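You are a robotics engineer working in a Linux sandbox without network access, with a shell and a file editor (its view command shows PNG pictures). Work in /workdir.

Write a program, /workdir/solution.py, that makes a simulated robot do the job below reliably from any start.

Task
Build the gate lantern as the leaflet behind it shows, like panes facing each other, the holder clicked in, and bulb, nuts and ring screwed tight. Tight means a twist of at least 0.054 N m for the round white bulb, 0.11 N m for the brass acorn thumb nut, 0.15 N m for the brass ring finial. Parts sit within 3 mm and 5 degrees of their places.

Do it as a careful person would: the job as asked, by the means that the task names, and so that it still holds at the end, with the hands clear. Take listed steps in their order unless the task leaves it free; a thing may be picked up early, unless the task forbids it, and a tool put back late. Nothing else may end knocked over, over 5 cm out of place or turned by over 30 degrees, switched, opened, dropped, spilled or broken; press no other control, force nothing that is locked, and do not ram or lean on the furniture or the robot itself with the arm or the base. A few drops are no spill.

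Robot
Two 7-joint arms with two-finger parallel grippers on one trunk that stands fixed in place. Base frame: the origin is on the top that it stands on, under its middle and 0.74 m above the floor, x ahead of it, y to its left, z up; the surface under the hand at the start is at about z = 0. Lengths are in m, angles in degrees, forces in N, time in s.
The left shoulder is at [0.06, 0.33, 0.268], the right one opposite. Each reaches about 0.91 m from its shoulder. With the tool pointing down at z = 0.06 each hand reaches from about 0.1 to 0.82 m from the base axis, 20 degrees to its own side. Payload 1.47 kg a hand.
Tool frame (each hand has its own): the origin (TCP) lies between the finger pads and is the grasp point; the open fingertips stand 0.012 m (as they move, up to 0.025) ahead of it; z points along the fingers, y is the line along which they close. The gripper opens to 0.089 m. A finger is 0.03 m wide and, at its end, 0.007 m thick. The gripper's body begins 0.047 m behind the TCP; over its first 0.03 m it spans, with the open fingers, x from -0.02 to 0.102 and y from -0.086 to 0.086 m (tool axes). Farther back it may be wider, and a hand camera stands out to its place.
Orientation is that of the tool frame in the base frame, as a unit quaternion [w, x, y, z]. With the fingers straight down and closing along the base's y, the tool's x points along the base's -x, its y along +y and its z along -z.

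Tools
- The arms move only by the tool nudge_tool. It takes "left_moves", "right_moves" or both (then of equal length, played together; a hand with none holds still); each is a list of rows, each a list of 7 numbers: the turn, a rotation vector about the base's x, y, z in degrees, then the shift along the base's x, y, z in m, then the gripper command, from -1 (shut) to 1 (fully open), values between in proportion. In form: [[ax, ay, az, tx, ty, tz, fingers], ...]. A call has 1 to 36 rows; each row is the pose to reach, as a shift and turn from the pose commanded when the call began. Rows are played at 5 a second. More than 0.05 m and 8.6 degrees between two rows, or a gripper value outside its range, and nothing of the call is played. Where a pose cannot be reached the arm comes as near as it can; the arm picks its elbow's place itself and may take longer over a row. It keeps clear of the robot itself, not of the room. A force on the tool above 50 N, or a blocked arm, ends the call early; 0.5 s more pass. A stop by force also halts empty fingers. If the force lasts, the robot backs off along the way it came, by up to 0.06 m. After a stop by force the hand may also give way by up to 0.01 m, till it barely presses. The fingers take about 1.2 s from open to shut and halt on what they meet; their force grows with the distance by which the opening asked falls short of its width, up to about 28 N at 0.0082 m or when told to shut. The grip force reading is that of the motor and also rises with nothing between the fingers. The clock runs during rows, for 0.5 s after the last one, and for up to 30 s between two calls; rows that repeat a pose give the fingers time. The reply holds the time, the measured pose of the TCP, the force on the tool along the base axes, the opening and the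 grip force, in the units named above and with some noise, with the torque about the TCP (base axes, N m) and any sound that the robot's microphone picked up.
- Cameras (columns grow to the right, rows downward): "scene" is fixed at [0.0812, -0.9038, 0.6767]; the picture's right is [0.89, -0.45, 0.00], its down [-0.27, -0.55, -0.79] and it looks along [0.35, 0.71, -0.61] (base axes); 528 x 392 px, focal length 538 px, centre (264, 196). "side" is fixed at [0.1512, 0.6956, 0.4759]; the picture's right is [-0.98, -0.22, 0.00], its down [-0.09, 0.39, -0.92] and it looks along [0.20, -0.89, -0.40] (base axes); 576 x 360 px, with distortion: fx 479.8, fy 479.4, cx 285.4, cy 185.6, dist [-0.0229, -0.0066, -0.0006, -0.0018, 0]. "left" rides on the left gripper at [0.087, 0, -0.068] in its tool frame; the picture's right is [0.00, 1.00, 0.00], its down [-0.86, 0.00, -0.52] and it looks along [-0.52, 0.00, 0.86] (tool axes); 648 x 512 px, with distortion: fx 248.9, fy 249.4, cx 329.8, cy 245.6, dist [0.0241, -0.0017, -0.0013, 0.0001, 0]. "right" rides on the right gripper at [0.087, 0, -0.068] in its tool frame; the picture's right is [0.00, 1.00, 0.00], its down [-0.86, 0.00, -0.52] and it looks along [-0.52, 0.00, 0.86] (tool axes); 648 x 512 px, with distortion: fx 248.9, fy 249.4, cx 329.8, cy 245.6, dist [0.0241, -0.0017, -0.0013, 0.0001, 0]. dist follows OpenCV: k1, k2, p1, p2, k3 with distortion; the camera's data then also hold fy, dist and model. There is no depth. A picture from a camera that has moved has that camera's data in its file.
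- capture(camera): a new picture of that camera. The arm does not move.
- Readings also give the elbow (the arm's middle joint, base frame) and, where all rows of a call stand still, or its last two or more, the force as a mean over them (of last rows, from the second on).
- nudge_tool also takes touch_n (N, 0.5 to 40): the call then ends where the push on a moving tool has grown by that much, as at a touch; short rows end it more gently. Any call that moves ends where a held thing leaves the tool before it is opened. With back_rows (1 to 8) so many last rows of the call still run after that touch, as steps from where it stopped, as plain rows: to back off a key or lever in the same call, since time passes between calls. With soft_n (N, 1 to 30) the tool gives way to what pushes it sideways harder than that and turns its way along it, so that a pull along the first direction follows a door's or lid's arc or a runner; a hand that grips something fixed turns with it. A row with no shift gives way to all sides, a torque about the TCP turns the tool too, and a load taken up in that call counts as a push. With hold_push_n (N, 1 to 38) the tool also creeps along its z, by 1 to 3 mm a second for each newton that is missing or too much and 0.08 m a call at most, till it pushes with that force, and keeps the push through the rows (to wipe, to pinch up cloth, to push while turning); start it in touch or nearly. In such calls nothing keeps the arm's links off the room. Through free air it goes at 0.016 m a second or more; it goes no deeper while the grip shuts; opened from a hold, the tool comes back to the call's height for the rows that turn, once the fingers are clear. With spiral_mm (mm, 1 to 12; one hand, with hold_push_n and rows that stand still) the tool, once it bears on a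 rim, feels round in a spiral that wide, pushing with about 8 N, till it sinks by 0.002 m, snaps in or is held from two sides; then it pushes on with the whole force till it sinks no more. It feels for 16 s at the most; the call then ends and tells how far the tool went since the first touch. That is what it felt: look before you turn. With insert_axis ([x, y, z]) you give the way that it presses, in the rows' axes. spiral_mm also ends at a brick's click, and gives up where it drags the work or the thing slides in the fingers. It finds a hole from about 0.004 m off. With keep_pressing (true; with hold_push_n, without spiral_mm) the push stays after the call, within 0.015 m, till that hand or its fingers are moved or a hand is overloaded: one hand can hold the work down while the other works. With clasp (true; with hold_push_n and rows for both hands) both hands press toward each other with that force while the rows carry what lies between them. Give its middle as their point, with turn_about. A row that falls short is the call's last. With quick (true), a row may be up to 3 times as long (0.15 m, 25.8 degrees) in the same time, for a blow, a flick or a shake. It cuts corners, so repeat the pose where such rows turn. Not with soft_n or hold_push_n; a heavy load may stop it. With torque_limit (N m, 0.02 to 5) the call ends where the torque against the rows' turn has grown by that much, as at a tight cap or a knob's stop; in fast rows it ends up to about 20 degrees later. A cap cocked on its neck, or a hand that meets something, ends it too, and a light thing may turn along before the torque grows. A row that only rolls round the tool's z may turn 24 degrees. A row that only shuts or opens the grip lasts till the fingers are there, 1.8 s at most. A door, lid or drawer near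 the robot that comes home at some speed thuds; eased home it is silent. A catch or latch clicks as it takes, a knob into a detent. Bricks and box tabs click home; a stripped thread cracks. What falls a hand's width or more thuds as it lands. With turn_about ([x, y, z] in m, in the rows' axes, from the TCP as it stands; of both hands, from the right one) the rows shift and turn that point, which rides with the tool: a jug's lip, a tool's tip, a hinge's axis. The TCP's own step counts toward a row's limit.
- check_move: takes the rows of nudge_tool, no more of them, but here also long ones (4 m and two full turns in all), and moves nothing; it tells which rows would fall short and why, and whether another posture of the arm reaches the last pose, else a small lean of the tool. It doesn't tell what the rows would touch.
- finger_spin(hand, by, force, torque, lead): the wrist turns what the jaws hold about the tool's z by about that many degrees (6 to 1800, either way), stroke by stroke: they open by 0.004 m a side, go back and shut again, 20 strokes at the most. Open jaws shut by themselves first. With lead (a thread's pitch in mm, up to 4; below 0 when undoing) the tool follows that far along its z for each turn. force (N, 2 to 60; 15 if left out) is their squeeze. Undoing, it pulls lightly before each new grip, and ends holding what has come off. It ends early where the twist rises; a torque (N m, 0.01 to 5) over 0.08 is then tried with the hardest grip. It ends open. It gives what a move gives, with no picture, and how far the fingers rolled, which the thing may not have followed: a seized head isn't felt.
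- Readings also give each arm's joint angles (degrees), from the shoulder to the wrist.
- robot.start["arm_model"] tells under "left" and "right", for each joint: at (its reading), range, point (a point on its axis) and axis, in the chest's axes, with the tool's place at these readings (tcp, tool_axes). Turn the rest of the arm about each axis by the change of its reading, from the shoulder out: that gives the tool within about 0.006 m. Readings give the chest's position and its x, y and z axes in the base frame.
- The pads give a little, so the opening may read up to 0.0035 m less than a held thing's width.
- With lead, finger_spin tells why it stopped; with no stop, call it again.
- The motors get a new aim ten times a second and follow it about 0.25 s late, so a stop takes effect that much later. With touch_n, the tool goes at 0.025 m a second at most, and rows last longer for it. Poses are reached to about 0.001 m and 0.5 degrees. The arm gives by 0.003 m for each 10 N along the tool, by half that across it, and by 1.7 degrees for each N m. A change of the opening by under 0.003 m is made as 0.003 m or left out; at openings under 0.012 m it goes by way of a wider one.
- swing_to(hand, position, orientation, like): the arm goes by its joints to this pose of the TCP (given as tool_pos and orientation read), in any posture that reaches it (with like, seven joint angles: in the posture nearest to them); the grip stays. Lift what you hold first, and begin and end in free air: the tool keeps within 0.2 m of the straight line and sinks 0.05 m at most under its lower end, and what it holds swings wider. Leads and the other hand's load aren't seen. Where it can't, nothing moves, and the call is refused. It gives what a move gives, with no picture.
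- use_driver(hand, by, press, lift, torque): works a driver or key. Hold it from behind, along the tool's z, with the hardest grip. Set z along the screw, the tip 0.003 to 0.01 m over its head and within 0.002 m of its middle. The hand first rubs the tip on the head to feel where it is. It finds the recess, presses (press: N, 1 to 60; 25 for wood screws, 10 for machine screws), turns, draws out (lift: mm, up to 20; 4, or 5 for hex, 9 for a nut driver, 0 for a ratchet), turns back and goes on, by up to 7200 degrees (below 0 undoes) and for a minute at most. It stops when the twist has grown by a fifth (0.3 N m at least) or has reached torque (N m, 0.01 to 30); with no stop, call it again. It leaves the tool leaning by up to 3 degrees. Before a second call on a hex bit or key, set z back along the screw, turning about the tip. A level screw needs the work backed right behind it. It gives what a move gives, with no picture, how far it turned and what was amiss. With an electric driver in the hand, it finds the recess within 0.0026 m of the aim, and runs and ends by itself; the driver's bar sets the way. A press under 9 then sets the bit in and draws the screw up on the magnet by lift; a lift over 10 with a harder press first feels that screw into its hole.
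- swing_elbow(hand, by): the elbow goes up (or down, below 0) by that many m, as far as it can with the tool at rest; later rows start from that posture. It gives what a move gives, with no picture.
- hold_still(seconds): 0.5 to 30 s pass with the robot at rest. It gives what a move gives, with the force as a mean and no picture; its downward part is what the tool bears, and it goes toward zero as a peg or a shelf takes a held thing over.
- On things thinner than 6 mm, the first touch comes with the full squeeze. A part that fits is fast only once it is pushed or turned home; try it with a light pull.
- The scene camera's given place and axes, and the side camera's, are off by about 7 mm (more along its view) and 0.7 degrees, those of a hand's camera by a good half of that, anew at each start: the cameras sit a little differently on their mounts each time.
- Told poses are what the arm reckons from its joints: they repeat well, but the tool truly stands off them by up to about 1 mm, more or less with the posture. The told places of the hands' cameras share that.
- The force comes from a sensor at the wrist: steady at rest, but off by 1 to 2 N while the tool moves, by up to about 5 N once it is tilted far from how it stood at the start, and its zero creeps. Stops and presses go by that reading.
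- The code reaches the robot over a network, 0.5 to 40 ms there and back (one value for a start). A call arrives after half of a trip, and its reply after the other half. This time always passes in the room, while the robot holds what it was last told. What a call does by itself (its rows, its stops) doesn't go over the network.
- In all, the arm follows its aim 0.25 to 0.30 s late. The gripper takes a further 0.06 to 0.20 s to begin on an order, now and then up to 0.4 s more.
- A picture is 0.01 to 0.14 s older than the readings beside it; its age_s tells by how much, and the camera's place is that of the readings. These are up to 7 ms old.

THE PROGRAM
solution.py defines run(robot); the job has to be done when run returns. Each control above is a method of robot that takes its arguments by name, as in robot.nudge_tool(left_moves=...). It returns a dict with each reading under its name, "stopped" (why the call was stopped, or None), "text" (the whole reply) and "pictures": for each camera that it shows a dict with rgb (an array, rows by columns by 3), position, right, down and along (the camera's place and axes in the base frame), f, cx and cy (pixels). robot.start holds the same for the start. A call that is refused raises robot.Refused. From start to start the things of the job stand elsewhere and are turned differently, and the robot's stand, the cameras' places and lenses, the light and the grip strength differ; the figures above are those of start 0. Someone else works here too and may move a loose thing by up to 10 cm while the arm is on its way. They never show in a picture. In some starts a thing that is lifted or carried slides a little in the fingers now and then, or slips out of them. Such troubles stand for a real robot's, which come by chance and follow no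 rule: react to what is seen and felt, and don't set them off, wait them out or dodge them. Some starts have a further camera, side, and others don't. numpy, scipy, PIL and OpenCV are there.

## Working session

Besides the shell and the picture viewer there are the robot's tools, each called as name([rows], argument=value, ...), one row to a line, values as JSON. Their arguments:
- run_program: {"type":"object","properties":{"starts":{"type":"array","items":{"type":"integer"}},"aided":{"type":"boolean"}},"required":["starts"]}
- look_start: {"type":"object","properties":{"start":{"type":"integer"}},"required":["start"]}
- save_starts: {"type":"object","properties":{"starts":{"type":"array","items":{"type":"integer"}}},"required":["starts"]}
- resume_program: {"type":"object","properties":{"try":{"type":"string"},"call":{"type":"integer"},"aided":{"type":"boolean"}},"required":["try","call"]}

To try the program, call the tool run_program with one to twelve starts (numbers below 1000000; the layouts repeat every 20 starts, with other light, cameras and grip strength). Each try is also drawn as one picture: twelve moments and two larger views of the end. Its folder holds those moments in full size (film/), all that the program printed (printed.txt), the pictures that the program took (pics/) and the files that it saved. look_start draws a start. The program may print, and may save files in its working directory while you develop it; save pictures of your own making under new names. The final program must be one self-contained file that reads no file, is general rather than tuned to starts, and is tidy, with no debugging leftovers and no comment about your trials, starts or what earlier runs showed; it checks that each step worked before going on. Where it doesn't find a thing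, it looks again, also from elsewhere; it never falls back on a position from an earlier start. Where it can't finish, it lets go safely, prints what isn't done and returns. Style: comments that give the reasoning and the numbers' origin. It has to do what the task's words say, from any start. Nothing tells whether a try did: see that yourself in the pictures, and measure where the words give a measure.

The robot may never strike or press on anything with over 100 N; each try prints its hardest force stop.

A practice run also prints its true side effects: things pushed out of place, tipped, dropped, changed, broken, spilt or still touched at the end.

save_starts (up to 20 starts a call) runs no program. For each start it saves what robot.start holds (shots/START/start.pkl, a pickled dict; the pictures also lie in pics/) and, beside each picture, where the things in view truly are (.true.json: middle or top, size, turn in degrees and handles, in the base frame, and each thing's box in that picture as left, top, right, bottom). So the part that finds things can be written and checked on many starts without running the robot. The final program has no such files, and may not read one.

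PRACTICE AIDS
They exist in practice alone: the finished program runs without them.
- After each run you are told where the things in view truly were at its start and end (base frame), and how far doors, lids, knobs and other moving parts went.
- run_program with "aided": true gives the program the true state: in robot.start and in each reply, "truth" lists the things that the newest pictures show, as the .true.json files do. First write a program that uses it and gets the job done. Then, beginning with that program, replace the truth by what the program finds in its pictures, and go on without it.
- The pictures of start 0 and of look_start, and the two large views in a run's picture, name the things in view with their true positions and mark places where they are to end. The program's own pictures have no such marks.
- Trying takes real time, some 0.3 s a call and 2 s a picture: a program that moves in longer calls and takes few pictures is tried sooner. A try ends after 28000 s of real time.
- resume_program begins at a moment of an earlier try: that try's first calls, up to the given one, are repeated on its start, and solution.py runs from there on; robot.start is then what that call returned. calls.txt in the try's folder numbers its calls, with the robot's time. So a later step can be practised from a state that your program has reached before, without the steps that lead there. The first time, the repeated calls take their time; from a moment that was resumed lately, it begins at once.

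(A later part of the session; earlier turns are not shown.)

```bash
cd /workdir && cat src/35_parts.py src/40_finding.py src/45_grips.py
```

```text
# ---------------------------------------------------------------- the kit
# Sizes in mm, from outlines fitted to close pictures. A part's origin is the middle of its foot, z its way up.

BOARD = 12 * MM         # the parts lie on a board this thick, on the top that the robot stands on
ROD = 46                # the four rods stand this far from the middle along both axes
DECK = 18               # the base's upper face
ROD_TOP = 128


def circle(radius, z, n=12):
    a = np.arange(n) * 2 * np.pi / n
    return np.c_[radius * np.cos(a), radius * np.sin(a), np.full(n, z)]


def square(half, z):
    return np.array([turn(Z, a) @ (half, s * half, z) for a in (0, 90, 180, 270) for s in (-1, -0.5, 0, 0.5)])


def octagon(half, z):
    """The roof's outline: the sides that run along its spigot are the longer ones."""
    return np.array([turn(Z, a) @ (half, s * 0.477 * half, z) for a in (0, 90, 180, 270) for s in (-1, 1)])


def arc(r, z, radius, degrees):
    return [(r + radius * np.cos(a), z + radius * np.sin(a)) for a in np.radians(degrees)]


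class Kind:
    """A sort of thing. spots are points on or in it that show its colour; period is the turn about z after which
    it looks the same (0 if round); rests are the ways it can lie: (tilt about its y, height of its support over the
    board); falls are further ones that it takes only after a fall."""

    def __init__(self, name, mesh, colour, spots, period=0, rests=((0, 0),), falls=()):
        self.name, self.mesh, self.colour, self.period = name, mesh, colour, period
        self.rests, self.falls = rests, falls
        self.spots = np.concatenate(spots) * MM
        self.skin = mesh.skin()
        self.height = self.skin[:, 2].max()
        self.middle = Z * self.height / 2
        self.bulk = self.skin.mean(0)       # near the centre of mass
        self.radius = np.linalg.norm(self.skin[:, :2], axis=1).max()

    def joined(self, other, T):
        both = copy.copy(self)
        both.mesh, both.skin = self.mesh + other.mesh.at(T), np.concatenate([self.skin, apply(T, other.skin)])
        if other.colour == self.colour:
            both.spots = np.concatenate([self.spots, apply(T, other.spots)])
        return both

    def yaws_to_try(self, upright):
        """Turns round a first guess, in steps that move the farthest corner by about 2 mm."""
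        if upright and not self.period:
            return (0,)
        step = np.degrees(2 * MM / (self.radius if upright else max(self.radius, self.height / 2)))
        if upright and self in (POST, ROOF):        # their patches of colour tell nothing of their turn
            return np.arange(-45, 45, step)
        return step * (np.arange(-5, 5) if self.radius < 15 * MM else np.arange(-3, 4))

    def resting(self, tilt, support, yaw=0.0, xy=(0, 0)):
        R = turn(Z, yaw) @ turn(Y, tilt)
        return pose([*(xy - (R @ self.middle)[:2]), BOARD + support * MM - (self.skin @ R[2]).min()], R)


def post_outline():
    side = np.array([(9, -9), (9, -2.1), (5.6, -2.1), (5.6, 2.1), (9, 2.1)])
    return np.concatenate([side @ turn(Z, a)[:2, :2].T for a in (0, 90, 180, 270)])


CORNER = pose([ROD * MM, ROD * MM, 0])
LOOP = pose([0, 0, 27.3 * MM], turn(Y, 90))       # the finial's loop stands in its y-z plane

BASE = Kind('base', lathe([(0, 0), (65.5, 0), (65.5, 9), (59.5, 9), (59.5, DECK), (0, DECK)], 4)
            + fourfold(lathe([(2.4, DECK), (2.4, ROD_TOP - 1), (1.7, ROD_TOP), (0, ROD_TOP)], 16).at(CORNER))
            + lathe([(4.3, DECK), (4.3, 31), (3.5, 32), (0, 32)], 16),
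            'black', [square(62, 9), square(56, 18), square(50, 18), square(28, 18)], 90)
HOLDER = Kind('lamp holder', lathe([(0, 14), (6, 14), (6, 0), (13, 0), (13, 44.5), (7.2, 44.5), (7.2, 28), (0, 28)]),
              'white', [circle(10, 44, 20), circle(9, 30, 6), circle(9, 15, 6), circle(9, 2, 6)], rests=((0, 0), (90, 0)))
REFLECTOR = Kind('reflector', lathe([(13.5, 30), (27.3, 0), (29.3, 0), (17, 30), (17, 40), (13.5, 40), (13.5, 30)]),
                 'grey', [circle(15.2, 40, 20)])
BULB = Kind('bulb', lathe([(0, 0), (3, 0), (6.5, 3), (6.5, 15), (8.5, 20.4), (12.9, 32.4)]
                          + arc(0, 53.5, 20.5, range(-30, 91, 15))),
            'white', [circle(16, 54), circle(8, 38, 6), circle(8, 68, 6)], rests=((0, 0), (73, 0)))
STAND = Kind('bulb stand', lathe([(7.5, 0), (17.8, 0), (17.8, 15), (7.5, 15), (7.5, 0)]), 'brown', [circle(13, 15)])
POST = Kind('post', prism(post_outline(), 0, 95) + bore(2.8, 95),
            'black', [circle(7, z, 4) for z in (15, 40, 65, 90)], 90, falls=((90, 0), (76, 0), (55, 0)))
PANE_SPOTS = [[(0, y, z) for y in range(-36, 37, 12) for z in (12, 35, 55, 72, 87, 87)]]     # the lit top edge shows best
PANE_FALLS = (90, 0), (90, 22), (66, 0), (60, 22), (40, 0)      # flat, across two racks, leaning on something
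AMBER = Kind('amber pane', box(-1.5, 1.5, -39.5, 39.5, 0, 88), 'amber', PANE_SPOTS, 180, falls=PANE_FALLS)
OPAL = Kind('opal pane', AMBER.mesh, 'white', PANE_SPOTS, 180, falls=PANE_FALLS)
PANES = AMBER, OPAL
FRAME = Kind('top frame', lathe([(34, 3), (34, 0), (59, 0), (59, 6), (34, 6), (34, 3)], 4)
             + fourfold(bore(3.55, 6).at(CORNER)),
             'black', [square(56, 6), square(37, 6)], 90, rests=((0, 16), (0, 0)))
NUT = Kind('nut', lathe([(0, 0), (8.4, 0), (8.4, 10.5), (7.9, 12.5), (6.7, 14.3), (4.8, 15.8), (2.5, 16.7), (0, 17)], 24),
           'brass', [circle(6, 3, 6), circle(6, 11, 6)], falls=((90, 0),))
ROOF = Kind('roof', lathe([(28.3, 9), (28.3, 0), (31, 0), (33, 2.5), (33, 9)], 4)      # the spigot for the frame's opening
            + loft([octagon(0, 9), octagon(49.7, 9), octagon(49.7, 12.7), octagon(14.8, 36.3), octagon(0, 36.3)])
            + lathe([(12.9, 36.3), (12.9, 51.8), (0, 51.8)], 24) + lathe([(2.45, 51.8), (2.45, 67.8), (1.8, 68.8), (0, 68.8)], 16),
            'copper', [circle(46, 13, 16), circle(28, 25), circle(9, 45, 6)], 90)
DISC = Kind('rain disc', lathe([(3, 5), (3, 0), (24, 0), (24, 7), (3, 10), (3, 5)]),
            'black', [circle(21, 7, 16), circle(11, 7, 8)], rests=((0, 10), (0, 0)))
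RING = Kind('ring finial', lathe([(0, 8), (2.6, 8), (2.6, 1.5), (4.2, 0), (12.9, 0), (12.9, 11), (0, 16)], 24)
            + lathe(arc(14.1, 0, 3.25, np.arange(0, 383, 22.5)), 28).at(LOOP),
            'brass', [circle(10, 5, 8), apply(LOOP, circle(15, 0, 14) * MM) / MM], 180,
            rests=((0, 0), (105, 0), (105, -12), (130, -12), (150, -12)))


class Thing:
    def __init__(self, kind, T, merit=1.0):
        self.kind, self.T, self.merit = kind, T, merit

    @property
    def mesh(self):
        return self.kind.mesh.at(self.T)

    @property
    def skin(self):
        return apply(self.T, self.kind.skin)

    @property
    def middle(self):
        return apply(self.T, self.kind.middle)

    @property
    def reversed(self):
        """Its pose with the ends changed."""
        return self.T @ pose(Z * self.kind.height, turn(Y, 180))

    @property
    def upright(self):
        return angle_between(self.T[:3, 2], Z) < 12


# ---------------------------------------------------------------- finding things

LIKE = 0.33     # outlines that fit reach a likeness of 0.45 to 0.8, chance matches seldom 0.3
WIDE_BORE = 7.1     # with its countersink the holder's bore for the bulb looks 7.3 mm in radius, that for the stub 6.6


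def best_views(views, thing, n=5):
    """The nearest views that show most of the thing."""
    points = thing.skin[::25]
    showing = [view for view in views if view.sees(points).mean() > 0.6]
    return sorted(showing, key=lambda view: np.linalg.norm(view.eye - thing.middle))[:n]


def refine(thing, views, search=4, yaws=(0,), blockers=()):
    """Slide and turn the thing on its support to where it looks best, then fit its pose."""
    kind, T = thing.kind, thing.T
    # A fallen pane or post may lean on anything, so with several views its tilt and height are sought too, in turn.
    leaning = kind in (POST, *PANES) and not thing.upright and len(views) > 1
    for k, (axis, angles) in enumerate([(Y, range(-12, 13, 3)), (Z, yaws)] * 2 if leaning else [(Z, yaws)]):
        pivot = pose(apply(T, kind.middle), turn(Z, heading(T[:3, 2])))
        turned = [moved(T, np.r_[0, 0, 0, axis * angle], pivot) for angle in angles]
        shifts = patch(min(search, 8), 1) if k > 1 else patch(search, max(search / 12, 1 if len(views) > 1 else 0.5))
        T = best_pose(kind.mesh, turned, shifts @ (pivot[:3, :3] @ swing(Z, axis)).T, views, blockers)
    # What stands is level and at its support's height; a finial, post or pane that lies may lean on an edge,
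    # but one view cannot tell its height.
    if thing.upright:
        spread = (4, 4, 0.05, 0.01, 0.01, 6 if kind.period else 0.01)
    elif kind in (RING, POST, *PANES):
        spread = (4, 4, 3 if len(views) > 1 else 0.7, 10, 10, 10)
    else:
        spread = (4, 4, 0.3, 0.3, 0.3, 10)
    reaches = (4, 3, 2, 1.5) if thing.upright else (5, 4, 3, 3, 2, 2, 1.5)
    T = fit(kind.mesh, T, views, pose(apply(T, kind.middle)), spread, blockers, reaches=reaches)
    return Thing(kind, T, likeness(kind.mesh, T, views, blockers=blockers)[0])


class Survey:
    """Views of the work top, and for each place and height the share of them in which it has a given colour.
    The leaflet shows the parts in their own colours on white, so a view has no say where it has that behind."""
    CELL = 2 * MM

    def __init__(self, views, on_leaflet=None, corner=(0.1, -0.65), size=(0.55, 1.15)):
        self.views, self.on_leaflet, self.corner = views, on_leaflet, np.array(corner)
        self.grid = np.stack(np.meshgrid(*(np.arange(0, s, self.CELL) for s in size), indexing='ij'), -1) + corner
        self.votes, self.colour, self.masks = {}, None, []

    def vote(self, colour, z):
        z = 3 * round(z / MM / 3)
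        if (colour, z) not in self.votes:
            if colour != self.colour:
                self.colour = colour
                self.masks = [(np.dstack([view.colour(colour), view.free]) * 255 * view.free[..., None]).astype(np.uint8)
                              for view in self.views]
            coarse = np.dstack([self.grid[::4, ::4], np.full(self.grid[::4, ::4].shape[:2], z * MM)])
            both = 0
            for view, mask in zip(self.views, self.masks):
                # Where the view shows each place, and its say there: near views count most.
                say = np.exp(-(np.linalg.norm(coarse - view.eye, axis=2) / 0.25) ** 2) / 255
                if self.on_leaflet:
                    say *= ~self.on_leaflet(view.eye + (coarse - view.eye) * view.eye[2] / max(view.eye[2] - z * MM, MM))
                uv, say = (cv2.warpAffine(a.astype(np.float32), 4 * np.eye(2, 3), self.grid.shape[1::-1])
                           for a in (view.project(coarse), say))
                both = both + cv2.remap(mask, uv, None, cv2.INTER_LINEAR) * say[..., None]
            self.votes[colour, z] = both[..., 0] / (both[..., 1] + 0.03)
        return self.votes[colour, z]

    def footprint(self, things):
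        taken = np.zeros(self.grid.shape[:2], np.uint8)
        for thing in things:
            cells = ((thing.skin[:, 1::-1] - self.corner[::-1]) / self.CELL).round().astype(np.int32)
            cv2.fillConvexPoly(taken, cv2.convexHull(cells), 1)
        return taken > 0

    def board(self):
        """The board's outline: the least rectangle round the wood's largest patch, with what stands on it."""
        wood = ndimage.binary_opening(self.vote('wood', BOARD) > 0.5, iterations=2)
        labels = ndimage.label(ndimage.binary_closing(wood, iterations=4))[0]
        largest = labels == np.bincount(labels[labels > 0]).argmax()
        centre, size, yaw = cv2.minAreaRect((self.grid[largest] / MM).astype(np.float32))
        if abs(wrap(yaw, 180)) > 45:
            size, yaw = size[::-1], yaw + 90
        return pose([*np.array(centre) * MM, BOARD], turn(Z, wrap(yaw, 180))), np.array(size) * MM / 2

    def guesses(self, kind, rests, barred, n):
        """For each way of resting, the places and turns at which most of the kind's spots have its colour."""
        for tilt, support in rests:
            period = 360 if tilt else kind.period
            yaws = np.arange(0, period, min(np.degrees(6 * MM / kind.radius), 15)) if period else [0]
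            best, which = np.zeros((2, *barred.shape), np.float32)
            for yaw in yaws:
                score = sum(np.roll(self.vote(kind.colour, spot[2]) * ~barred, -(spot[:2] / self.CELL).round().astype(int), (0, 1))
                            for spot in apply(kind.resting(tilt, support, yaw), kind.spots)) * ~barred / len(kind.spots)
                which[score > best], best = yaw, np.maximum(best, score)
            peaks = np.argwhere((best == ndimage.maximum_filter(best, 9)) & (best > max(0.15, 0.35 * best.max())))
            for cell in sorted(map(tuple, peaks), key=lambda c: -best[c])[:n]:
                yield Thing(kind, kind.resting(tilt, support, which[cell], self.grid[cell]), best[cell])

    def coloured(self, thing, barred):
        """The share of a thing's spots that have its colour."""
        spots = apply(thing.T, thing.kind.spots)
        cells = np.clip((spots[:, :2] - self.corner) / self.CELL, 0, np.array(barred.shape) - 1).round().astype(int)
        return np.mean([self.vote(thing.kind.colour, z)[i, j] * ~barred[i, j] for z, (i, j) in zip(spots[:, 2], cells)])

    def find(self, kind, count=1, others=(), barred=False, rests=None):
        """The best matches by colour and outline, clear of the other things."""
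        barred = self.footprint(others) | barred
        guesses = list(self.guesses(kind, rests or kind.rests, barred, count + 7))
        rough = [likeness(kind.mesh, guess.T, best_views(self.views, guess, 3), patch(6, 1.5)).max() for guess in guesses]
        matches = []
        for i in np.argsort([-(0.2 + look) * guess.merit for look, guess in zip(rough, guesses)])[:count + 4]:
            guess, views = guesses[i], best_views(self.views, guesses[i])
            # Leaning on an edge, the finial's loop is not level; and a pane's colour does not tell its longer sides.
            spins = {RING: [turn(Z, a) for a in (-20, 20, -40, 40)], AMBER: [turn(X, 90)], OPAL: [turn(X, 90)]}
            for R in [np.eye(3)] + spins.get(kind, []) * (not guess.upright):
                spun = Thing(kind, guess.T @ pose(kind.middle - R @ kind.middle, R))
                match = refine(spun, views, 18 if kind in PANES or kind is POST and not guess.upright else 7, kind.yaws_to_try(guess.upright))
                match.merit *= ramp(self.coloured(match, barred), -0.3, 0.6)
                matches.append(match)
        return matches


def pick_out(matches, count=1, least=LIKE):
    """The best of the matches that are not one and the same thing."""
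    found = []
    for match in sorted(matches, key=lambda match: -match.merit):
        gap = min((np.linalg.norm((match.middle - other.middle)[:2]) for other in found), default=np.inf)
        if match.merit > least and gap > max(15 * MM, 0.4 * match.kind.height):
            found.append(match)
    return found[:count]


def mouth(view, T):
    """The radius (mm) of the dark bore in the top of a holder at about T: where the mean light on circles round its
    middle is half way up. Blur does not shift that. The middle is where dark inside and light outside differ most."""
    radii = np.arange(3, 11, 0.5)
    circles = np.array([circle(radius, 44, 24) for radius in radii]) * MM + patch(3, 0.25)[:, None, None]
    light = sample(view.smooth, view.project(apply(T, circles))).mean((2, 3))
    light = light[(light[:, -6:].mean(1) - light[:, :7].mean(1)).argmax()]
    return radii[-1] + 0.25 - 0.5 * ramp(light, light[:3].mean(), light[-2:].mean()).sum()


def wood_colour(views):
    """The board's colour: the commonest warm one in the work area in front of the robot. The wood's red is 1.35
    to 1.65 times its blue; the mat's and the black parts' is about 1, that of copper and brass over 2."""
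    area = patch(120, 8) * [1, 2, 1] + [0.35, -0.05, BOARD]
    colours = np.concatenate([sample(view.smooth, view.project(area[view.sees(area)])) for view in views])
    red, blue = colours[:, 0], colours[:, 2]
    return np.median(colours[(red > 1.2 * blue) & (red < 2 * blue)], 0)


def calibrate(views, base):
    """The camera mount's error, from views of the base with the wrist turned different ways: only the true
    mount puts the base in one and the same place, level and on the board, in all of them."""
    marks = np.array([(x, y, z) for x in (-ROD, ROD) for y in (-ROD, ROD) for z in (DECK, ROD_TOP)]) * MM
    seen = []
    for view in views:
        # The mount is off by up to 12 mm, most of all along the line of sight.
        shifts = patch(12, 1.5)
        starts = [shifted(base.T, unit(base.middle - view.eye) * depth * MM) for depth in range(-12, 13, 3)]
        scores = [likeness(BASE.mesh, T, [view], shifts) for T in starts]
        fits = [fit(BASE.mesh, shifted(starts[i], shifts[scores[i].argmax()]), [view], pose(base.middle), (3, 3, 3, 1, 1, 1))
                for i in np.argsort(-np.max(scores, 1))[:3]]
        T = max(fits, key=lambda T: likeness(BASE.mesh, T, [view])[0])
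        seen.append(apply(inv(view.T) @ T, marks))

    def misfit(x):
        mount = moved(np.eye(4), x[:6], np.eye(4))
        places = apply(moved(base.T, np.array([x[6], x[7], 0, 0, 0, x[8]]), base.T), marks)
        errors = [apply(view.told @ mount, points) - places for view, points in zip(views, seen)]
        return np.r_[np.ravel(errors) / MM, x[:3] / 5, x[3:6] / 0.5]      # mounts are off by some 4 mm and 0.4 degrees

    x = least_squares(misfit, np.zeros(9), loss='soft_l1').x
    return moved(np.eye(4), x[:6], np.eye(4)), np.abs(misfit(x)[:-6]).mean()


# ---------------------------------------------------------------- where to take hold

ROOMY = 6 * MM      # more clearance than this makes no grip better

# The fingertips' heights over the foot, the width held, the facings that come to the same, and the shift to the side.
# The deeper hold is the safer one; the frame and the disc allow it while they lie on their carriers.
ROUND, SQUARE, FACES = range(0, 360, 15), (0, 90, 180, 270), (90, 270)
HOLDS = {HOLDER: ((27,), 26, ROUND, 0), REFLECTOR: ((30,), 34, ROUND, 0), BULB: ((39, 45), 41, ROUND, 0),
         POST: ((72,), 18, SQUARE, 0), AMBER: ((58, 68), 3, FACES, 0), OPAL: ((58, 68), 3, FACES, 0),
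         FRAME: ((-7, 1.2), 25, SQUARE, 46.5), NUT: ((2.5,), 17, ROUND, 0), ROOF: ((39,), 26, ROUND, 0),
         DISC: ((-4, 1.5), 48, ROUND, 0), RING: ((21,), 6.9, FACES, 0)}


class Grip:
    """A hold on a part: the tool's pose in the part's frame, the width between the pads, and how wide they come."""

    def __init__(self, tool, width, play=10 * MM, merit=0.0, makeshift=False):
        self.tool, self.width, self.merit, self.makeshift = tool, width, merit, makeshift
        self.opening = min(max(width + play, 14 * MM), WIDEST)      # under 12 mm the fingers go by way of wider
        self.straight = self

    def reach(self, kind):
        """How far the fingertips go past the part's nearest point."""
        return fingertip(self.opening) - apply(inv(self.tool), kind.skin)[:, 2].min()


def clearance(tool, grip, points):
    """The least distance from the points to the room that the gripper sweeps as it comes along its z and shuts."""
    p = (apply(inv(tool), points) / MM).astype(np.float32)
    p[:, 1] = np.abs(p[:, 1])
    p = p[(p[:, 0] > -70) & (p[:, 0] < 120) & (p[:, 1] < 105) & (p[:, 2] < 38)]
    both = np.array([gripper_boxes(grip.opening), gripper_boxes(grip.width)], np.float32)
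    least = 12.0
    for low, high in zip(both[..., ::2].min(0), both[..., 1::2].max(0)):
        near = p[p[:, 2] < high[2] + least]
        if high[1] > 0 and len(near):
            gap = np.maximum(np.maximum(low * [1, 1, 0] - [0, 0, 1e3] - near, near - high), 0)
            least = min(least, np.sqrt((gap * gap).sum(1).min()))
    return least * MM


def fitting_grips(kind, leans=(0,)):
    """Holds with the tool along the part's axis, as it is to be put in. At the ends of the arm's reach the tool
    leans about the pads' line; their lower corners then stay as high as before, and come nearer to the part."""
    tips, width, facings, aside = HOLDS[kind]
    for tip, facing, side, play in itertools.product(tips, facings, {aside, -aside}, (12, 7)):
        for lean in leans:
            along = np.sign(lean) * min(abs(lean) / 3, 7)
            T = pose(down(facing)[:, 1] * side * MM + Z * tip * MM, down(facing) @ turn(Y, lean))
            T = raised(T @ pose(X * along * MM), (15 - abs(along)) * np.sin(np.radians(abs(lean))) * MM)
            merit = 0.3 * (play - 12) - 0.1 * abs(lean) - 0.4 * (tip - tips[0])
            grip = Grip(backed(T, fingertip(width * MM)), width * MM, play * MM, merit * MM)
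            grip.straight = straight = straight if lean else grip
            yield grip


def passing_grips(thing):
    """Holds from above on a part that does not stand, for passing it to the other hand. The pads close across its
    axis and must meet it along a line, or it would swivel between them. Leaning the tool keeps a finger off what
    lies close by; with the camera towards the foot, the other hand has most room."""
    kind = thing.kind
    level = thing.T[:3, :3].T @ down(heading(thing.T[:3, 2]))
    rolls = (-wrap(heading(level[:, 1]), 90),) if kind in (POST, *PANES) else (0, -12, 12, -24, 24)
    depths = (0,) if kind in PANES else (2.5, 4.5, 7)       # of the fingertips, past the part's axis
    for flip, lean, roll in itertools.product((0, 180), (0, -15, 15, -30, 30), rolls):
        R = turn(Z, roll) @ level @ turn(Z, flip) @ turn(Y, lean)
        for height, depth in itertools.product(np.arange(-9 * MM, kind.height / 2, 3 * MM), depths):
            tip = pose(Z * height + R[:, 2] * depth * MM, R)
            x, y, ahead = apply(inv(tip), kind.skin).T / MM
            half = np.abs(y[(np.abs(x) < 16.5) & (ahead < 1.5)]).max(initial=0)
            met = kind.skin[(np.abs(x) < 14.5) & (ahead < -1) & (np.abs(y) > half - 0.5), 2]
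            if len(met) and np.ptp(met) > 6 * MM:
                merit = 0.2 * min(np.ptp(met) / MM, 20) + 0.4 * depth - 0.04 * (abs(lean) + abs(roll)) + flip / 90
                merit += 0.1 * height / MM * (kind in PANES)        # far from its middle, its weight prises it out
                for play in (12, 7, 4):
                    yield Grip(backed(tip, fingertip(2 * half * MM)), 2 * half * MM, play * MM, (merit - 12 / play) * MM)


def righting_grips(thing):
    """A lying nut is too small for two hands. It is held with its foot at the pads' end that is away from the camera,
    so that the tool can lean over and set it down."""
    for roll, depth, play in itertools.product((0, -15, 15), (4.5, 6.5), (12, 7)):
        R = turn(Z, roll) @ thing.T[:3, :3].T @ down(heading(thing.T[:3, 2]))
        tool = backed(pose((15 * Z + depth * R[:, 2]) * MM, R), fingertip(17 * MM))
        yield Grip(tool, 17 * MM, play * MM, (0.3 * play + depth - 0.1 * abs(roll)) * MM)


def makeshift_grips(thing):
    """Holds from above that serve only to move a part to where it can be taken properly. The pads close round its
    bulk, best where it is narrowest, and reach 6 mm past its widest line if their lower corners stay off the ground."""
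    skin, bulk = thing.skin, apply(thing.T, thing.kind.bulk)
    for facing, lean, along in itertools.product(range(0, 360, 10), (0, -15, 15, -30, 30), (0, -8, 8)):
        T = pose(bulk, down(facing) @ turn(Y, lean)) @ pose(X * along * MM)
        x, y, z = apply(inv(T), skin).T
        y, z = y[np.abs(x) < 14 * MM], z[np.abs(x) < 14 * MM]
        if len(y) and np.ptp(y) < WIDEST - 6 * MM:
            widest = max(z[side > side.max() - 0.5 * MM].min() for side in (y, -y))
            ground = (T[2, 3] - 15 * MM * abs(T[2, 0]) - skin[:, 2].min() - 1 * MM) / -T[2, 2]
            depth = min(widest + 6 * MM, z.min() + 45 * MM, ground)
            tool = inv(thing.T) @ T @ pose([0, (y.min() + y.max()) / 2, depth - fingertip(np.ptp(y))])
            for play in (12, 6) * int(depth > widest + 1.5 * MM):
                merit = (0.3 * play - 0.2 * abs(along) - 0.1 * abs(lean)) * MM - 0.5 * np.ptp(y)
                yield Grip(tool, np.ptp(y), play * MM, merit, makeshift=True)


def dragging_grips(thing):
    """The shut fingertips set on top of a part, best over its bulk."""
    skin, bulk = thing.skin, apply(thing.T, thing.kind.bulk)
    for shift, facing in itertools.product(patch(30, 10), range(0, 360, 30)):
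        T = pose(bulk + shift, down(facing))
        x, y, z = apply(inv(T), skin).T
        if np.hypot(x, y).min() < 2.5 * MM:
            top = z[(np.abs(x) < 15 * MM) & (np.abs(y) < 7 * MM)].min()
            grip = Grip(inv(thing.T) @ backed(T, fingertip(0) - top), 0, merit=-0.1 * np.linalg.norm(shift))
            grip.opening = 0
            yield grip


def taking_over(kind, first):
    """The holds with which a second hand can take a part from the first, and the room between the two hands,
    whichever of them comes or goes. With their pads crossed, each hand sets the part straight in one way."""
    for grip in fitting_grips(kind):
        if abs(grip.tool[:3, 1] @ first.tool[:3, 1]) < (0.6 if kind.period else 0.14):
            room = min(clearance(a.tool, a, apply(b.tool, gripper_points(b.width))) for a, b in ((grip, first), (first, grip)))
            if room > 3 * MM:
                yield grip, min(room, ROOMY)
```

```bash
cd /workdir && cat src/50_hand.py src/60_site.py
```

```text
# ---------------------------------------------------------------- one arm

class Trouble(Exception):
    """A step went wrong in a way that a fresh look and another attempt may mend."""


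EASY = (-25, -40, 0, 139, 0, 81, -28)      # joint angles of either arm at rest: elbow up, all far from their ends


class Hand:
    """Rows count from the commanded pose, which is never told, so it is kept here as aim.
    Poses are those that the hand camera's place implies: they scatter less than the tool's readings."""

    def __init__(self, robot, name, hands):
        self.robot, self.name, self.hands = robot, name, hands
        self.side = 1 if name == 'left' else -1
        self.shoulder = np.array(robot.start['arm_model'][name]['point'][0][:2]) + robot.start['chest position'][:2]
        self.mount, self.wood, self.bias = np.eye(4), None, np.zeros(3)
        self.read(robot.start)
        self.aim, self.command = self.T, WIDEST
        self.load = None

    def read(self, reply):
        w, x, y, z = reply[self.name + '_orientation']
        self.T = pose(reply[self.name + '_tool_pos'] + self.bias, Rotation.from_quat([x, y, z, w]).as_matrix())
        self.force = np.array(reply[self.name + '_wrist_force'])
        self.moment = np.array(reply[self.name + '_moment'])
        self.opening = reply[self.name + '_opening']
        self.elbow = reply[self.name + '_elbow'][2]

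    def call(self, tool, **arguments):
        try:
            self.reply = getattr(self.robot, tool)(**arguments)
        except self.robot.Refused as refusal:
            raise Trouble(f'{tool} was refused: {refusal}')
        for hand in self.hands:
            hand.read(self.reply)
        return self.reply

    @property
    def p(self):
        return self.T[:3, 3]

    def azimuth(self, p):
        return heading(p[:2] - self.shoulder)

    def roll(self, T):
        """The wrist's turn from the middle of its range, where the camera points away from the shoulder."""
        return wrap(lean_and_facing(T[:3, :3])[1] - self.azimuth(T[:3, 3]))

    def strain(self, T):
        """0 for an easy pose; over 1 near the end of the wrist's turn (150 degrees) or of the reach: the wrist gets
        0.69 m from the shoulder, and, with the elbow folded, within 0.15 m of it only at a height of 0.3 m.
        With the camera towards the trunk, it has to stay 35 mm farther out."""
        wrist, roll = T[:3, 3] - 0.215 * T[:3, 2], self.roll(T)
        out, least = np.linalg.norm(wrist[:2] - self.shoulder), 0.21 + 0.035 * ramp(roll * self.side, 30, 90)
        return max((roll / 150) ** 4, (out / 0.69) ** 16, (least / (out + 0.62 * (wrist[2] - 0.215))) ** 12)

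    def rows(self, poses):
        fingers = float(np.clip(2 * self.command / WIDEST - 1, -1, 1))
        return [[*map(float, rotvec(T[:3, :3] @ self.aim[:3, :3].T)), *map(float, T[:3, 3] - self.aim[:3, 3]), fingers]
                for T in poses]

    def play(self, poses, **options):
        """Run through the poses; returns why that stopped early, or None."""
        for k in range(0, len(poses), 36):
            part = poses[k:k + 36]
            reply = self.call('nudge_tool', **{self.name + '_moves': self.rows(part)}, **options)
            self.aim = self.T if reply['stopped'] else part[-1]
            self.check_load()
            if reply['stopped']:
                return reply['stopped']
        return None

    def check_load(self):
        load = self.load
        if load and self.opening < max(load.grip.width - 4.5 * MM, 0.4 * load.grip.width):
            self.load = None
            raise Trouble(f'the {load.kind.name} slipped out of the fingers')

    def line(self, start, goal, step=0.045):
        """Poses from start to goal; the wrist turns the way that keeps it inside its range."""
        (lean0, _), (lean1, _) = lean_and_facing(start[:3, :3]), lean_and_facing(goal[:3, :3])
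        p0, p1, roll0, roll1 = start[:3, 3], goal[:3, 3], self.roll(start), self.roll(goal)
        if abs(wrap(roll1 - roll0)) < 30:
            roll1 = roll0 + wrap(roll1 - roll0)
        spin = roll1 - roll0 + wrap(self.azimuth(p1) - self.azimuth(p0))
        n = int(np.ceil(max(np.linalg.norm(p1 - p0) / step, (abs(spin) + np.linalg.norm(lean1 - lean0)) / 8, 1)))
        return [pose(p0 + s * (p1 - p0), turn(lean0 + s * (lean1 - lean0), 1) @ down(self.azimuth(p0) + roll0 + s * spin))
                for s in np.arange(1, n + 1) / n]

    def go(self, *goals, step=0.045):
        """Move through free air, and make sure that the hand got there. It lags, so corners are given twice.
        A long way is broken by halts at which the elbow is seen to."""
        poses = []
        for goal in goals:
            poses += poses[-1:] + self.line(poses[-1] if poses else self.aim, goal, step)
        for k, part in enumerate(np.array_split(poses, len(poses) // 13 + 1)):
            if k:
                self.lift_elbow()
            stop = self.play(part)
            if stop:
                break
        if not stop and not self.at(goals[-1]):     # the hand may have been pressed off its aim when that was last read
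            self.aim = self.T
            stop = self.play(self.line(self.aim, goals[-1]))
        if stop or not self.at(goals[-1]):
            self.aim = self.T
            raise Trouble(f'the {self.name} hand did not get to {goals[-1][:3, 3].round(3)}: {stop}')

    def at(self, T):
        return np.linalg.norm(self.p - T[:3, 3]) < 3 * MM and apart(self.T, T) < 2

    def unwind(self, T):
        """Go to a pose by the joints, into the easy posture. On the way the tool may dip by 50 mm."""
        x, y, z, w = Rotation.from_matrix(T[:3, :3]).as_quat().tolist()
        self.call('swing_to', hand=self.name, position=T[:3, 3].tolist(), orientation=[w, x, y, z], like=list(EASY))
        self.aim = self.T
        self.check_load()

    def feel(self, *legs, touch=4.0):
        """Move by legs of (goal, step for each row) till something is touched; True if so."""
        poses = []
        for goal, step in legs:
            poses += self.line(poses[-1] if poses else self.aim, goal, step)
        return self.play(poses, touch_n=touch) is not None

    def press(self, line, most=30):
        """Push down along the vertical through a pose, some 3 N more at each step, till a catch is heard.
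        The arm's give also carries the tool sideways and tips it, so each step takes that back."""
        zero, clicked = self.force[2], False
        for _ in range(20):
            error = (line[:3, 3] - self.p) * [1, 1, 0]
            self.play([pose(self.aim[:3, 3] + error - 2 * MM * Z, line[:3, :3] @ self.T[:3, :3].T @ self.aim[:3, :3])])
            pushed_home, clicked = clicked, clicked or 'snap' in self.reply['text'] or 'click' in self.reply['text']
            if pushed_home or self.force[2] - zero > most:
                break
        self.play([raised(line, self.p[2] - line[2, 3])] * 2)
        return clicked

    def lift_elbow(self):
        """Left to itself the elbow sinks from its top height of 0.56 m, towards the trunk or the furniture behind."""
        if self.elbow < 0.47:
            self.call('swing_elbow', hand=self.name, by=0.56 - self.elbow)
            self.check_load()

    def wait(self, T):
        """Come to rest at this pose."""
        self.play([T] * 3)

    def fingers(self, opening):
        self.command = opening
        self.play([self.aim])

    def squeeze(self, width):
        """The fingers give their whole force when asked for 9 mm less than the width."""
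        self.fingers(width - 9 * MM if width > 22 * MM else 0)

    def look(self):
        view = View(self.robot.capture(camera=self.name)['pictures'][self.name], self.mount, self.opening)
        view.wood = self.wood
        self.bias = self.bias + view.tool[:3, 3] - self.p
        self.aim = self.T = view.tool
        return view


# ---------------------------------------------------------------- what stands where

class Seat:
    """A part's place on the base (mm). At entry above it the part first meets its guide; at caught it is on it.
    window is how far off it may be there and still go on; centre names a part with play that it sits on."""

    def __init__(self, kind, x, y, z, entry, caught, yaw=0, window=(1, 1), centre=None):
        self.kind, self.T, self.centre = kind, pose(np.array([x, y, z]) * MM, turn(Z, yaw)), centre
        self.entry, self.caught, self.window = entry * MM, caught * MM, np.array(window) * MM


HOME = 2.2 * MM         # parts that are home are seen within 1 mm of their height; the task allows 3 mm
CORNERS = [(ROD, ROD), (ROD, -ROD), (-ROD, -ROD), (-ROD, ROD)]
FRAME_TOP = DECK + 95 + 6
# In the leaflet's order.
SEATS = [Seat(HOLDER, 0, 0, DECK, 14, 10.5),
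         Seat(REFLECTOR, 0, 0, DECK, 45, 8, window=(1.5, 1.5)),
         Seat(BULB, 0, 0, DECK + 27, 18, 11),
         *(Seat(POST, x, y, DECK, 110, 105) for x, y in CORNERS),
         *(Seat(AMBER, 0, y, DECK + 6, 89, 85, 90, (0.9, 0.55)) for y in (ROD, -ROD)),
         *(Seat(OPAL, x, 0, DECK + 6, 89, 85, 0, (0.9, 0.55)) for x in (ROD, -ROD)),
         Seat(FRAME, 0, 0, FRAME_TOP - 6, 15, 11),
         *(Seat(NUT, x, y, FRAME_TOP, 9, 7.9) for x, y in CORNERS),
         Seat(ROOF, 0, 0, FRAME_TOP - 6, 6.7, 3, window=(1.2, 1.2), centre=FRAME),
         Seat(DISC, 0, 0, FRAME_TOP + 46, 17, 12, centre=ROOF),
         Seat(RING, 0, 0, FRAME_TOP + 57.3, 7.5, 7, centre=ROOF)]


class Thread:
    """Pitch (mm) and turns; the twists (N m) that mean seated and tight; the degrees a row and those of the last turn."""

    def __init__(self, pitch, turns, seated, tight, pace, last):
        self.pitch, self.length = pitch * MM, turns * pitch * MM
        self.seated, self.tight, self.pace, self.last = seated, tight, pace, last


THREADS = {BULB: Thread(2.7, 3, 0.05, 0.054, 2, 4), NUT: Thread(0.8, 6, 0.07, 0.11, 3, 120), RING: Thread(0.8, 6, 0.08, 0.15, 1.5, 6)}

# Large and plain things come first: their footprints are then barred to the others.
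SEARCH_ORDER = (FRAME, ROOF, POST, DISC, AMBER, BULB, OPAL, HOLDER, REFLECTOR, RING, NUT)
# What carries a part at the start stays behind: a rack, two blocks, a peg.
CARRIERS = {AMBER: box(-9, 9, -32, 32, 0, 22), OPAL: box(-9, 9, -32, 32, 0, 22),
            POST: lathe([(2, 0), (2, 35), (0, 35)], 8), FRAME: box(-17, 17, 37, 56, -16, 0) + box(-17, 17, -56, -37, -16, 0),
            DISC: lathe([(3, -10), (3, 14), (0, 14)]) + lathe([(14, -10), (14, 0), (0, 0)])}


class Site:
    def __init__(self, survey, base_pose):
        self.filled, self.loose = {}, []
        self.board, self.half = survey.board()
        self.lantern = Thing(BASE, base_pose)
        # The leaflet leans back from 15 mm behind the board, 0.56 m for each m of height.
        z, y = np.meshgrid(np.arange(0, 0.27, 0.008), np.arange(-self.half[1], self.half[1], 0.008))
        self.fixtures = apply(self.board, np.c_[self.half[0] + 0.015 + 0.56 * z.ravel(), y.ravel(), z.ravel() - BOARD])
        self.grid = survey.grid
        self.plugs = survey.vote('vivid', 6 * MM) > 0.4

    def beyond_board(self, points):
        """How far each point lies outside the board's edges, across its depth and its length."""
        return np.abs(apply(inv(self.board), points)[..., :2]) - self.half

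    def on_leaflet(self, points):
        return apply(inv(self.board), points)[..., 0] > self.half[0] + 15 * MM

    def ground(self, near, size):
        """Points on what lies flat round a place: the bare top, the board, and leads' plugs, as high as the board."""
        close = np.abs(self.grid - near[:2]).max(2) < size
        points = np.c_[self.grid[close], np.zeros(close.sum())]
        pins = ndimage.binary_dilation(self.plugs, iterations=4)       # bare metal, 8 mm long and 8 mm up
        points[:, 2] = np.where((self.beyond_board(points).max(1) < 1 * MM) | self.plugs[close], BOARD, pins[close] * 8 * MM)
        return points

    def obstacles(self, near, but=None):
        points = np.concatenate([self.fixtures, self.lantern.skin] + [t.skin for t in self.loose if t is not but])
        return points[np.linalg.norm(points[:, :2] - near[:2], axis=1) < 0.22]

    @property
    def top(self):
        return self.lantern.skin[:, 2].max()

    def wanted(self, kind):
        return sum(seat.kind is kind and seat not in self.filled for seat in SEATS)

    def find_lantern(self, survey):
        """The base is loose too. Its colour shows where it is and its turn but for quarter turns; the least is taken."""
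        kind, yaw = self.lantern.kind, heading(self.lantern.T[:3, 0])
        guesses = [self.lantern, *survey.guesses(kind, kind.rests, survey.footprint([]), 3)]
        poses = [pose(guess.T[:3, 3], turn(Z, yaw + wrap(heading(guess.T[:3, 0]) - yaw, 90))) for guess in guesses]
        seen = pick_out(refine(Thing(kind, T), best_views(survey.views, Thing(kind, T), 3), 8, range(-8, 9, 2)) for T in poses)
        if not seen:
            raise Trouble('the base is not in sight')
        self.lantern = seen[0]

    def on_guide(self, seat, views):
        """The best match for the seat's part anywhere on its guide, or on top of it."""
        kind, home, blockers = seat.kind, self.lantern.T @ self.place(seat), [self.lantern.mesh]
        yaws = np.arange(0, 180, 10) if kind is RING else (-8, -4, 0, 4, 8) if kind.period else (0,)
        heights = np.r_[np.arange(0, min(seat.entry, 20 * MM), 2 * MM), seat.entry - 1 * MM]
        tries = [raised(home, height) @ pose(R=turn(Z, yaw)) for height in heights for yaw in yaws]
        T = best_pose(kind.mesh, tries, patch(8, 1), views, blockers)
        T = fit(kind.mesh, T, views, T, (2, 2, 2, 2, 2, 4 if kind.period else 0.01), blockers, reaches=(3, 2, 1.5, 1.5))
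        thing = Thing(kind, T, likeness(kind.mesh, T, views, blockers=blockers)[0])
        print('  on guide', kind.name, ((T - home)[:3, 3] / MM).round(1), round(apart(T, home), 1), round(thing.merit, 2))
        return [thing] if thing.merit > LIKE else []

    def take_stock(self, survey, rivals=(), upset=None):
        """Find all parts that are not yet built in: on the board or over its edge, or on the bare top beside it.
        After trouble with one kind, that is sought afresh, also fallen over; the others are if they have moved."""
        flat = np.dstack([survey.grid, np.zeros(survey.grid.shape[:2])])
        off_board = self.beyond_board(flat).max(-1)
        decoys = self.on_leaflet(flat) | (off_board > 0) & (flat[..., 0] < 0.15)       # the robot's feet are white too
        known = [refine(thing, best_views(survey.views, thing)) for thing in self.loose]
        known = [thing for thing in known if thing.merit > 1.4 * LIKE]
        self.loose = [thing for thing in known if thing.kind is not upset]
        rivals = [*rivals, *(thing for thing in known if thing.kind is upset)]
        for kind in SEARCH_ORDER:
            count = self.wanted(kind) - sum(thing.kind is kind for thing in self.loose)
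            if count <= 0:
                continue
            others, rests = [self.lantern] + self.loose, kind.rests + kind.falls * bool(upset)
            overhang = kind.height if upset or kind is RING else 0
            matches = survey.find(kind, count, others, decoys | (off_board > overhang), rests)
            matches += [thing for thing in rivals if thing.kind is kind]
            if len(pick_out(matches, count, 1.5 * LIKE if upset else LIKE)) < count:
                lower = sorted({(tilt, -BOARD / MM) for tilt, _ in rests})
                matches += survey.find(kind, count, others, decoys | (off_board < 0), lower)
            self.loose += pick_out(matches, count)
        print('  stock', [(t.kind.name[:4], float(round(t.merit, 2)), *([] if t.upright else ['lying'])) for t in self.loose])

    def height_over(self, seat, thing):
        """How far up the seat's guide the thing is; infinite if it is not on it."""
        T = inv(self.lantern.T @ self.place(seat)) @ thing.T
        askew = max(angle_between(T[:3, 2], Z), 0 if thing.kind in THREADS or not thing.kind.period
                    else abs(wrap(heading(T[:3, 0]), thing.kind.period)))
        return T[2, 3] if np.linalg.norm(T[:2, 3]) < 2.6 * MM and askew < (8 if thing.kind in THREADS else 4) else np.inf

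    def parts_for(self, seat):
        """First one that is on the lantern already, then well seen ones near the robot."""
        things = [thing for thing in self.loose if thing.kind is seat.kind]
        if not things:
            raise Trouble(f'no {seat.kind.name} is in sight')
        return sorted(things, key=lambda thing: (np.linalg.norm((thing.T - self.lantern.T)[:2, 3]) > 0.08,
                                                 0.1 * thing.middle[0] - min(thing.merit, 0.5)))

    def note_carriers(self, survey):
        stands = pick_out(survey.find(STAND, 1, [self.lantern] + [t for t in self.loose if t.kind is not BULB]))
        carriers = [apply(pose(t.T[:3, 3], turn(Z, wrap(heading(t.T[:3, 0]), t.kind.period or 360))), CARRIERS[t.kind].skin())
                    for t in self.loose if t.kind in CARRIERS]
        self.fixtures = np.concatenate([self.fixtures, *(stand.skin for stand in stands), *carriers])

    def free_spots(self, size, near):
        """Places on the board for a thing of this radius, first near ones with room for the fingers.
        The gripper's body is wider, and needs 30 mm more from what is tall."""
        places = apply(self.board, patch(400, 10))
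        places = places[self.beyond_board(places).max(1) < -size - 5 * MM]
        points = np.concatenate([self.fixtures, self.lantern.skin] + [t.skin for t in self.loose])
        low, tall = (cKDTree(p[:, :2]).query(places[:, :2])[0] for p in (points, points[points[:, 2] > 0.06]))
        room = np.minimum(np.minimum(low, tall - 0.03), size + 0.035)
        return places[np.argsort(0.05 * np.linalg.norm(places - near, axis=1) - room)]

    def ways_out(self, thing):
        """Level shifts that take a thing towards most room, and neither against others nor off the board.
        What it touches now cannot tell the ways apart; all else counts 6 mm lower, to leave out what it lies on."""
        skin, ground = thing.skin, self.ground(thing.middle, 0.17)
        on_board = self.beyond_board(thing.middle).max() < 0
        points = np.concatenate([self.obstacles(thing.middle, but=thing), ground[(ground[:, 2] > 0) & ~on_board]]) - 6 * MM * Z
        plan, walls = cKDTree(points[:, :2]), cKDTree(points[cKDTree(skin).query(points)[0] > 4 * MM])
        ways = []
        for yaw in range(0, 360, 15):
            for way in np.outer(np.arange(10, 101, 10) * MM, turn(Z, yaw) @ X):
                if (walls.query(skin + way, distance_upper_bound=3 * MM)[0].min() < np.inf
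                        or on_board and self.beyond_board(thing.middle + way).max() > -15 * MM):
                    break
                ways.append((min(plan.query((skin + way)[::5, :2])[0].min(), 0.04) + 0.02 * np.linalg.norm(way), way))
        return [way for _, way in sorted(ways, key=lambda way: -way[0])]

    def place(self, seat):
        """The seat's pose on the base, shifted with the part that it sits on."""
        return shifted(seat.T, sum((T[:3, 3] * [1, 1, 0] for other, T in self.filled.items() if other.kind is seat.centre), 0))

    def fill(self, seat, T):
        """Add the part to the lantern's model, level and home, but shifted and turned as in this pose on the base."""
        self.filled[seat] = T = pose([*T[:2, 3], seat.T[2, 3]], turn(Z, heading(T[:3, 0])))
        self.lantern = Thing(self.lantern.kind.joined(seat.kind, T), self.lantern.T)
```

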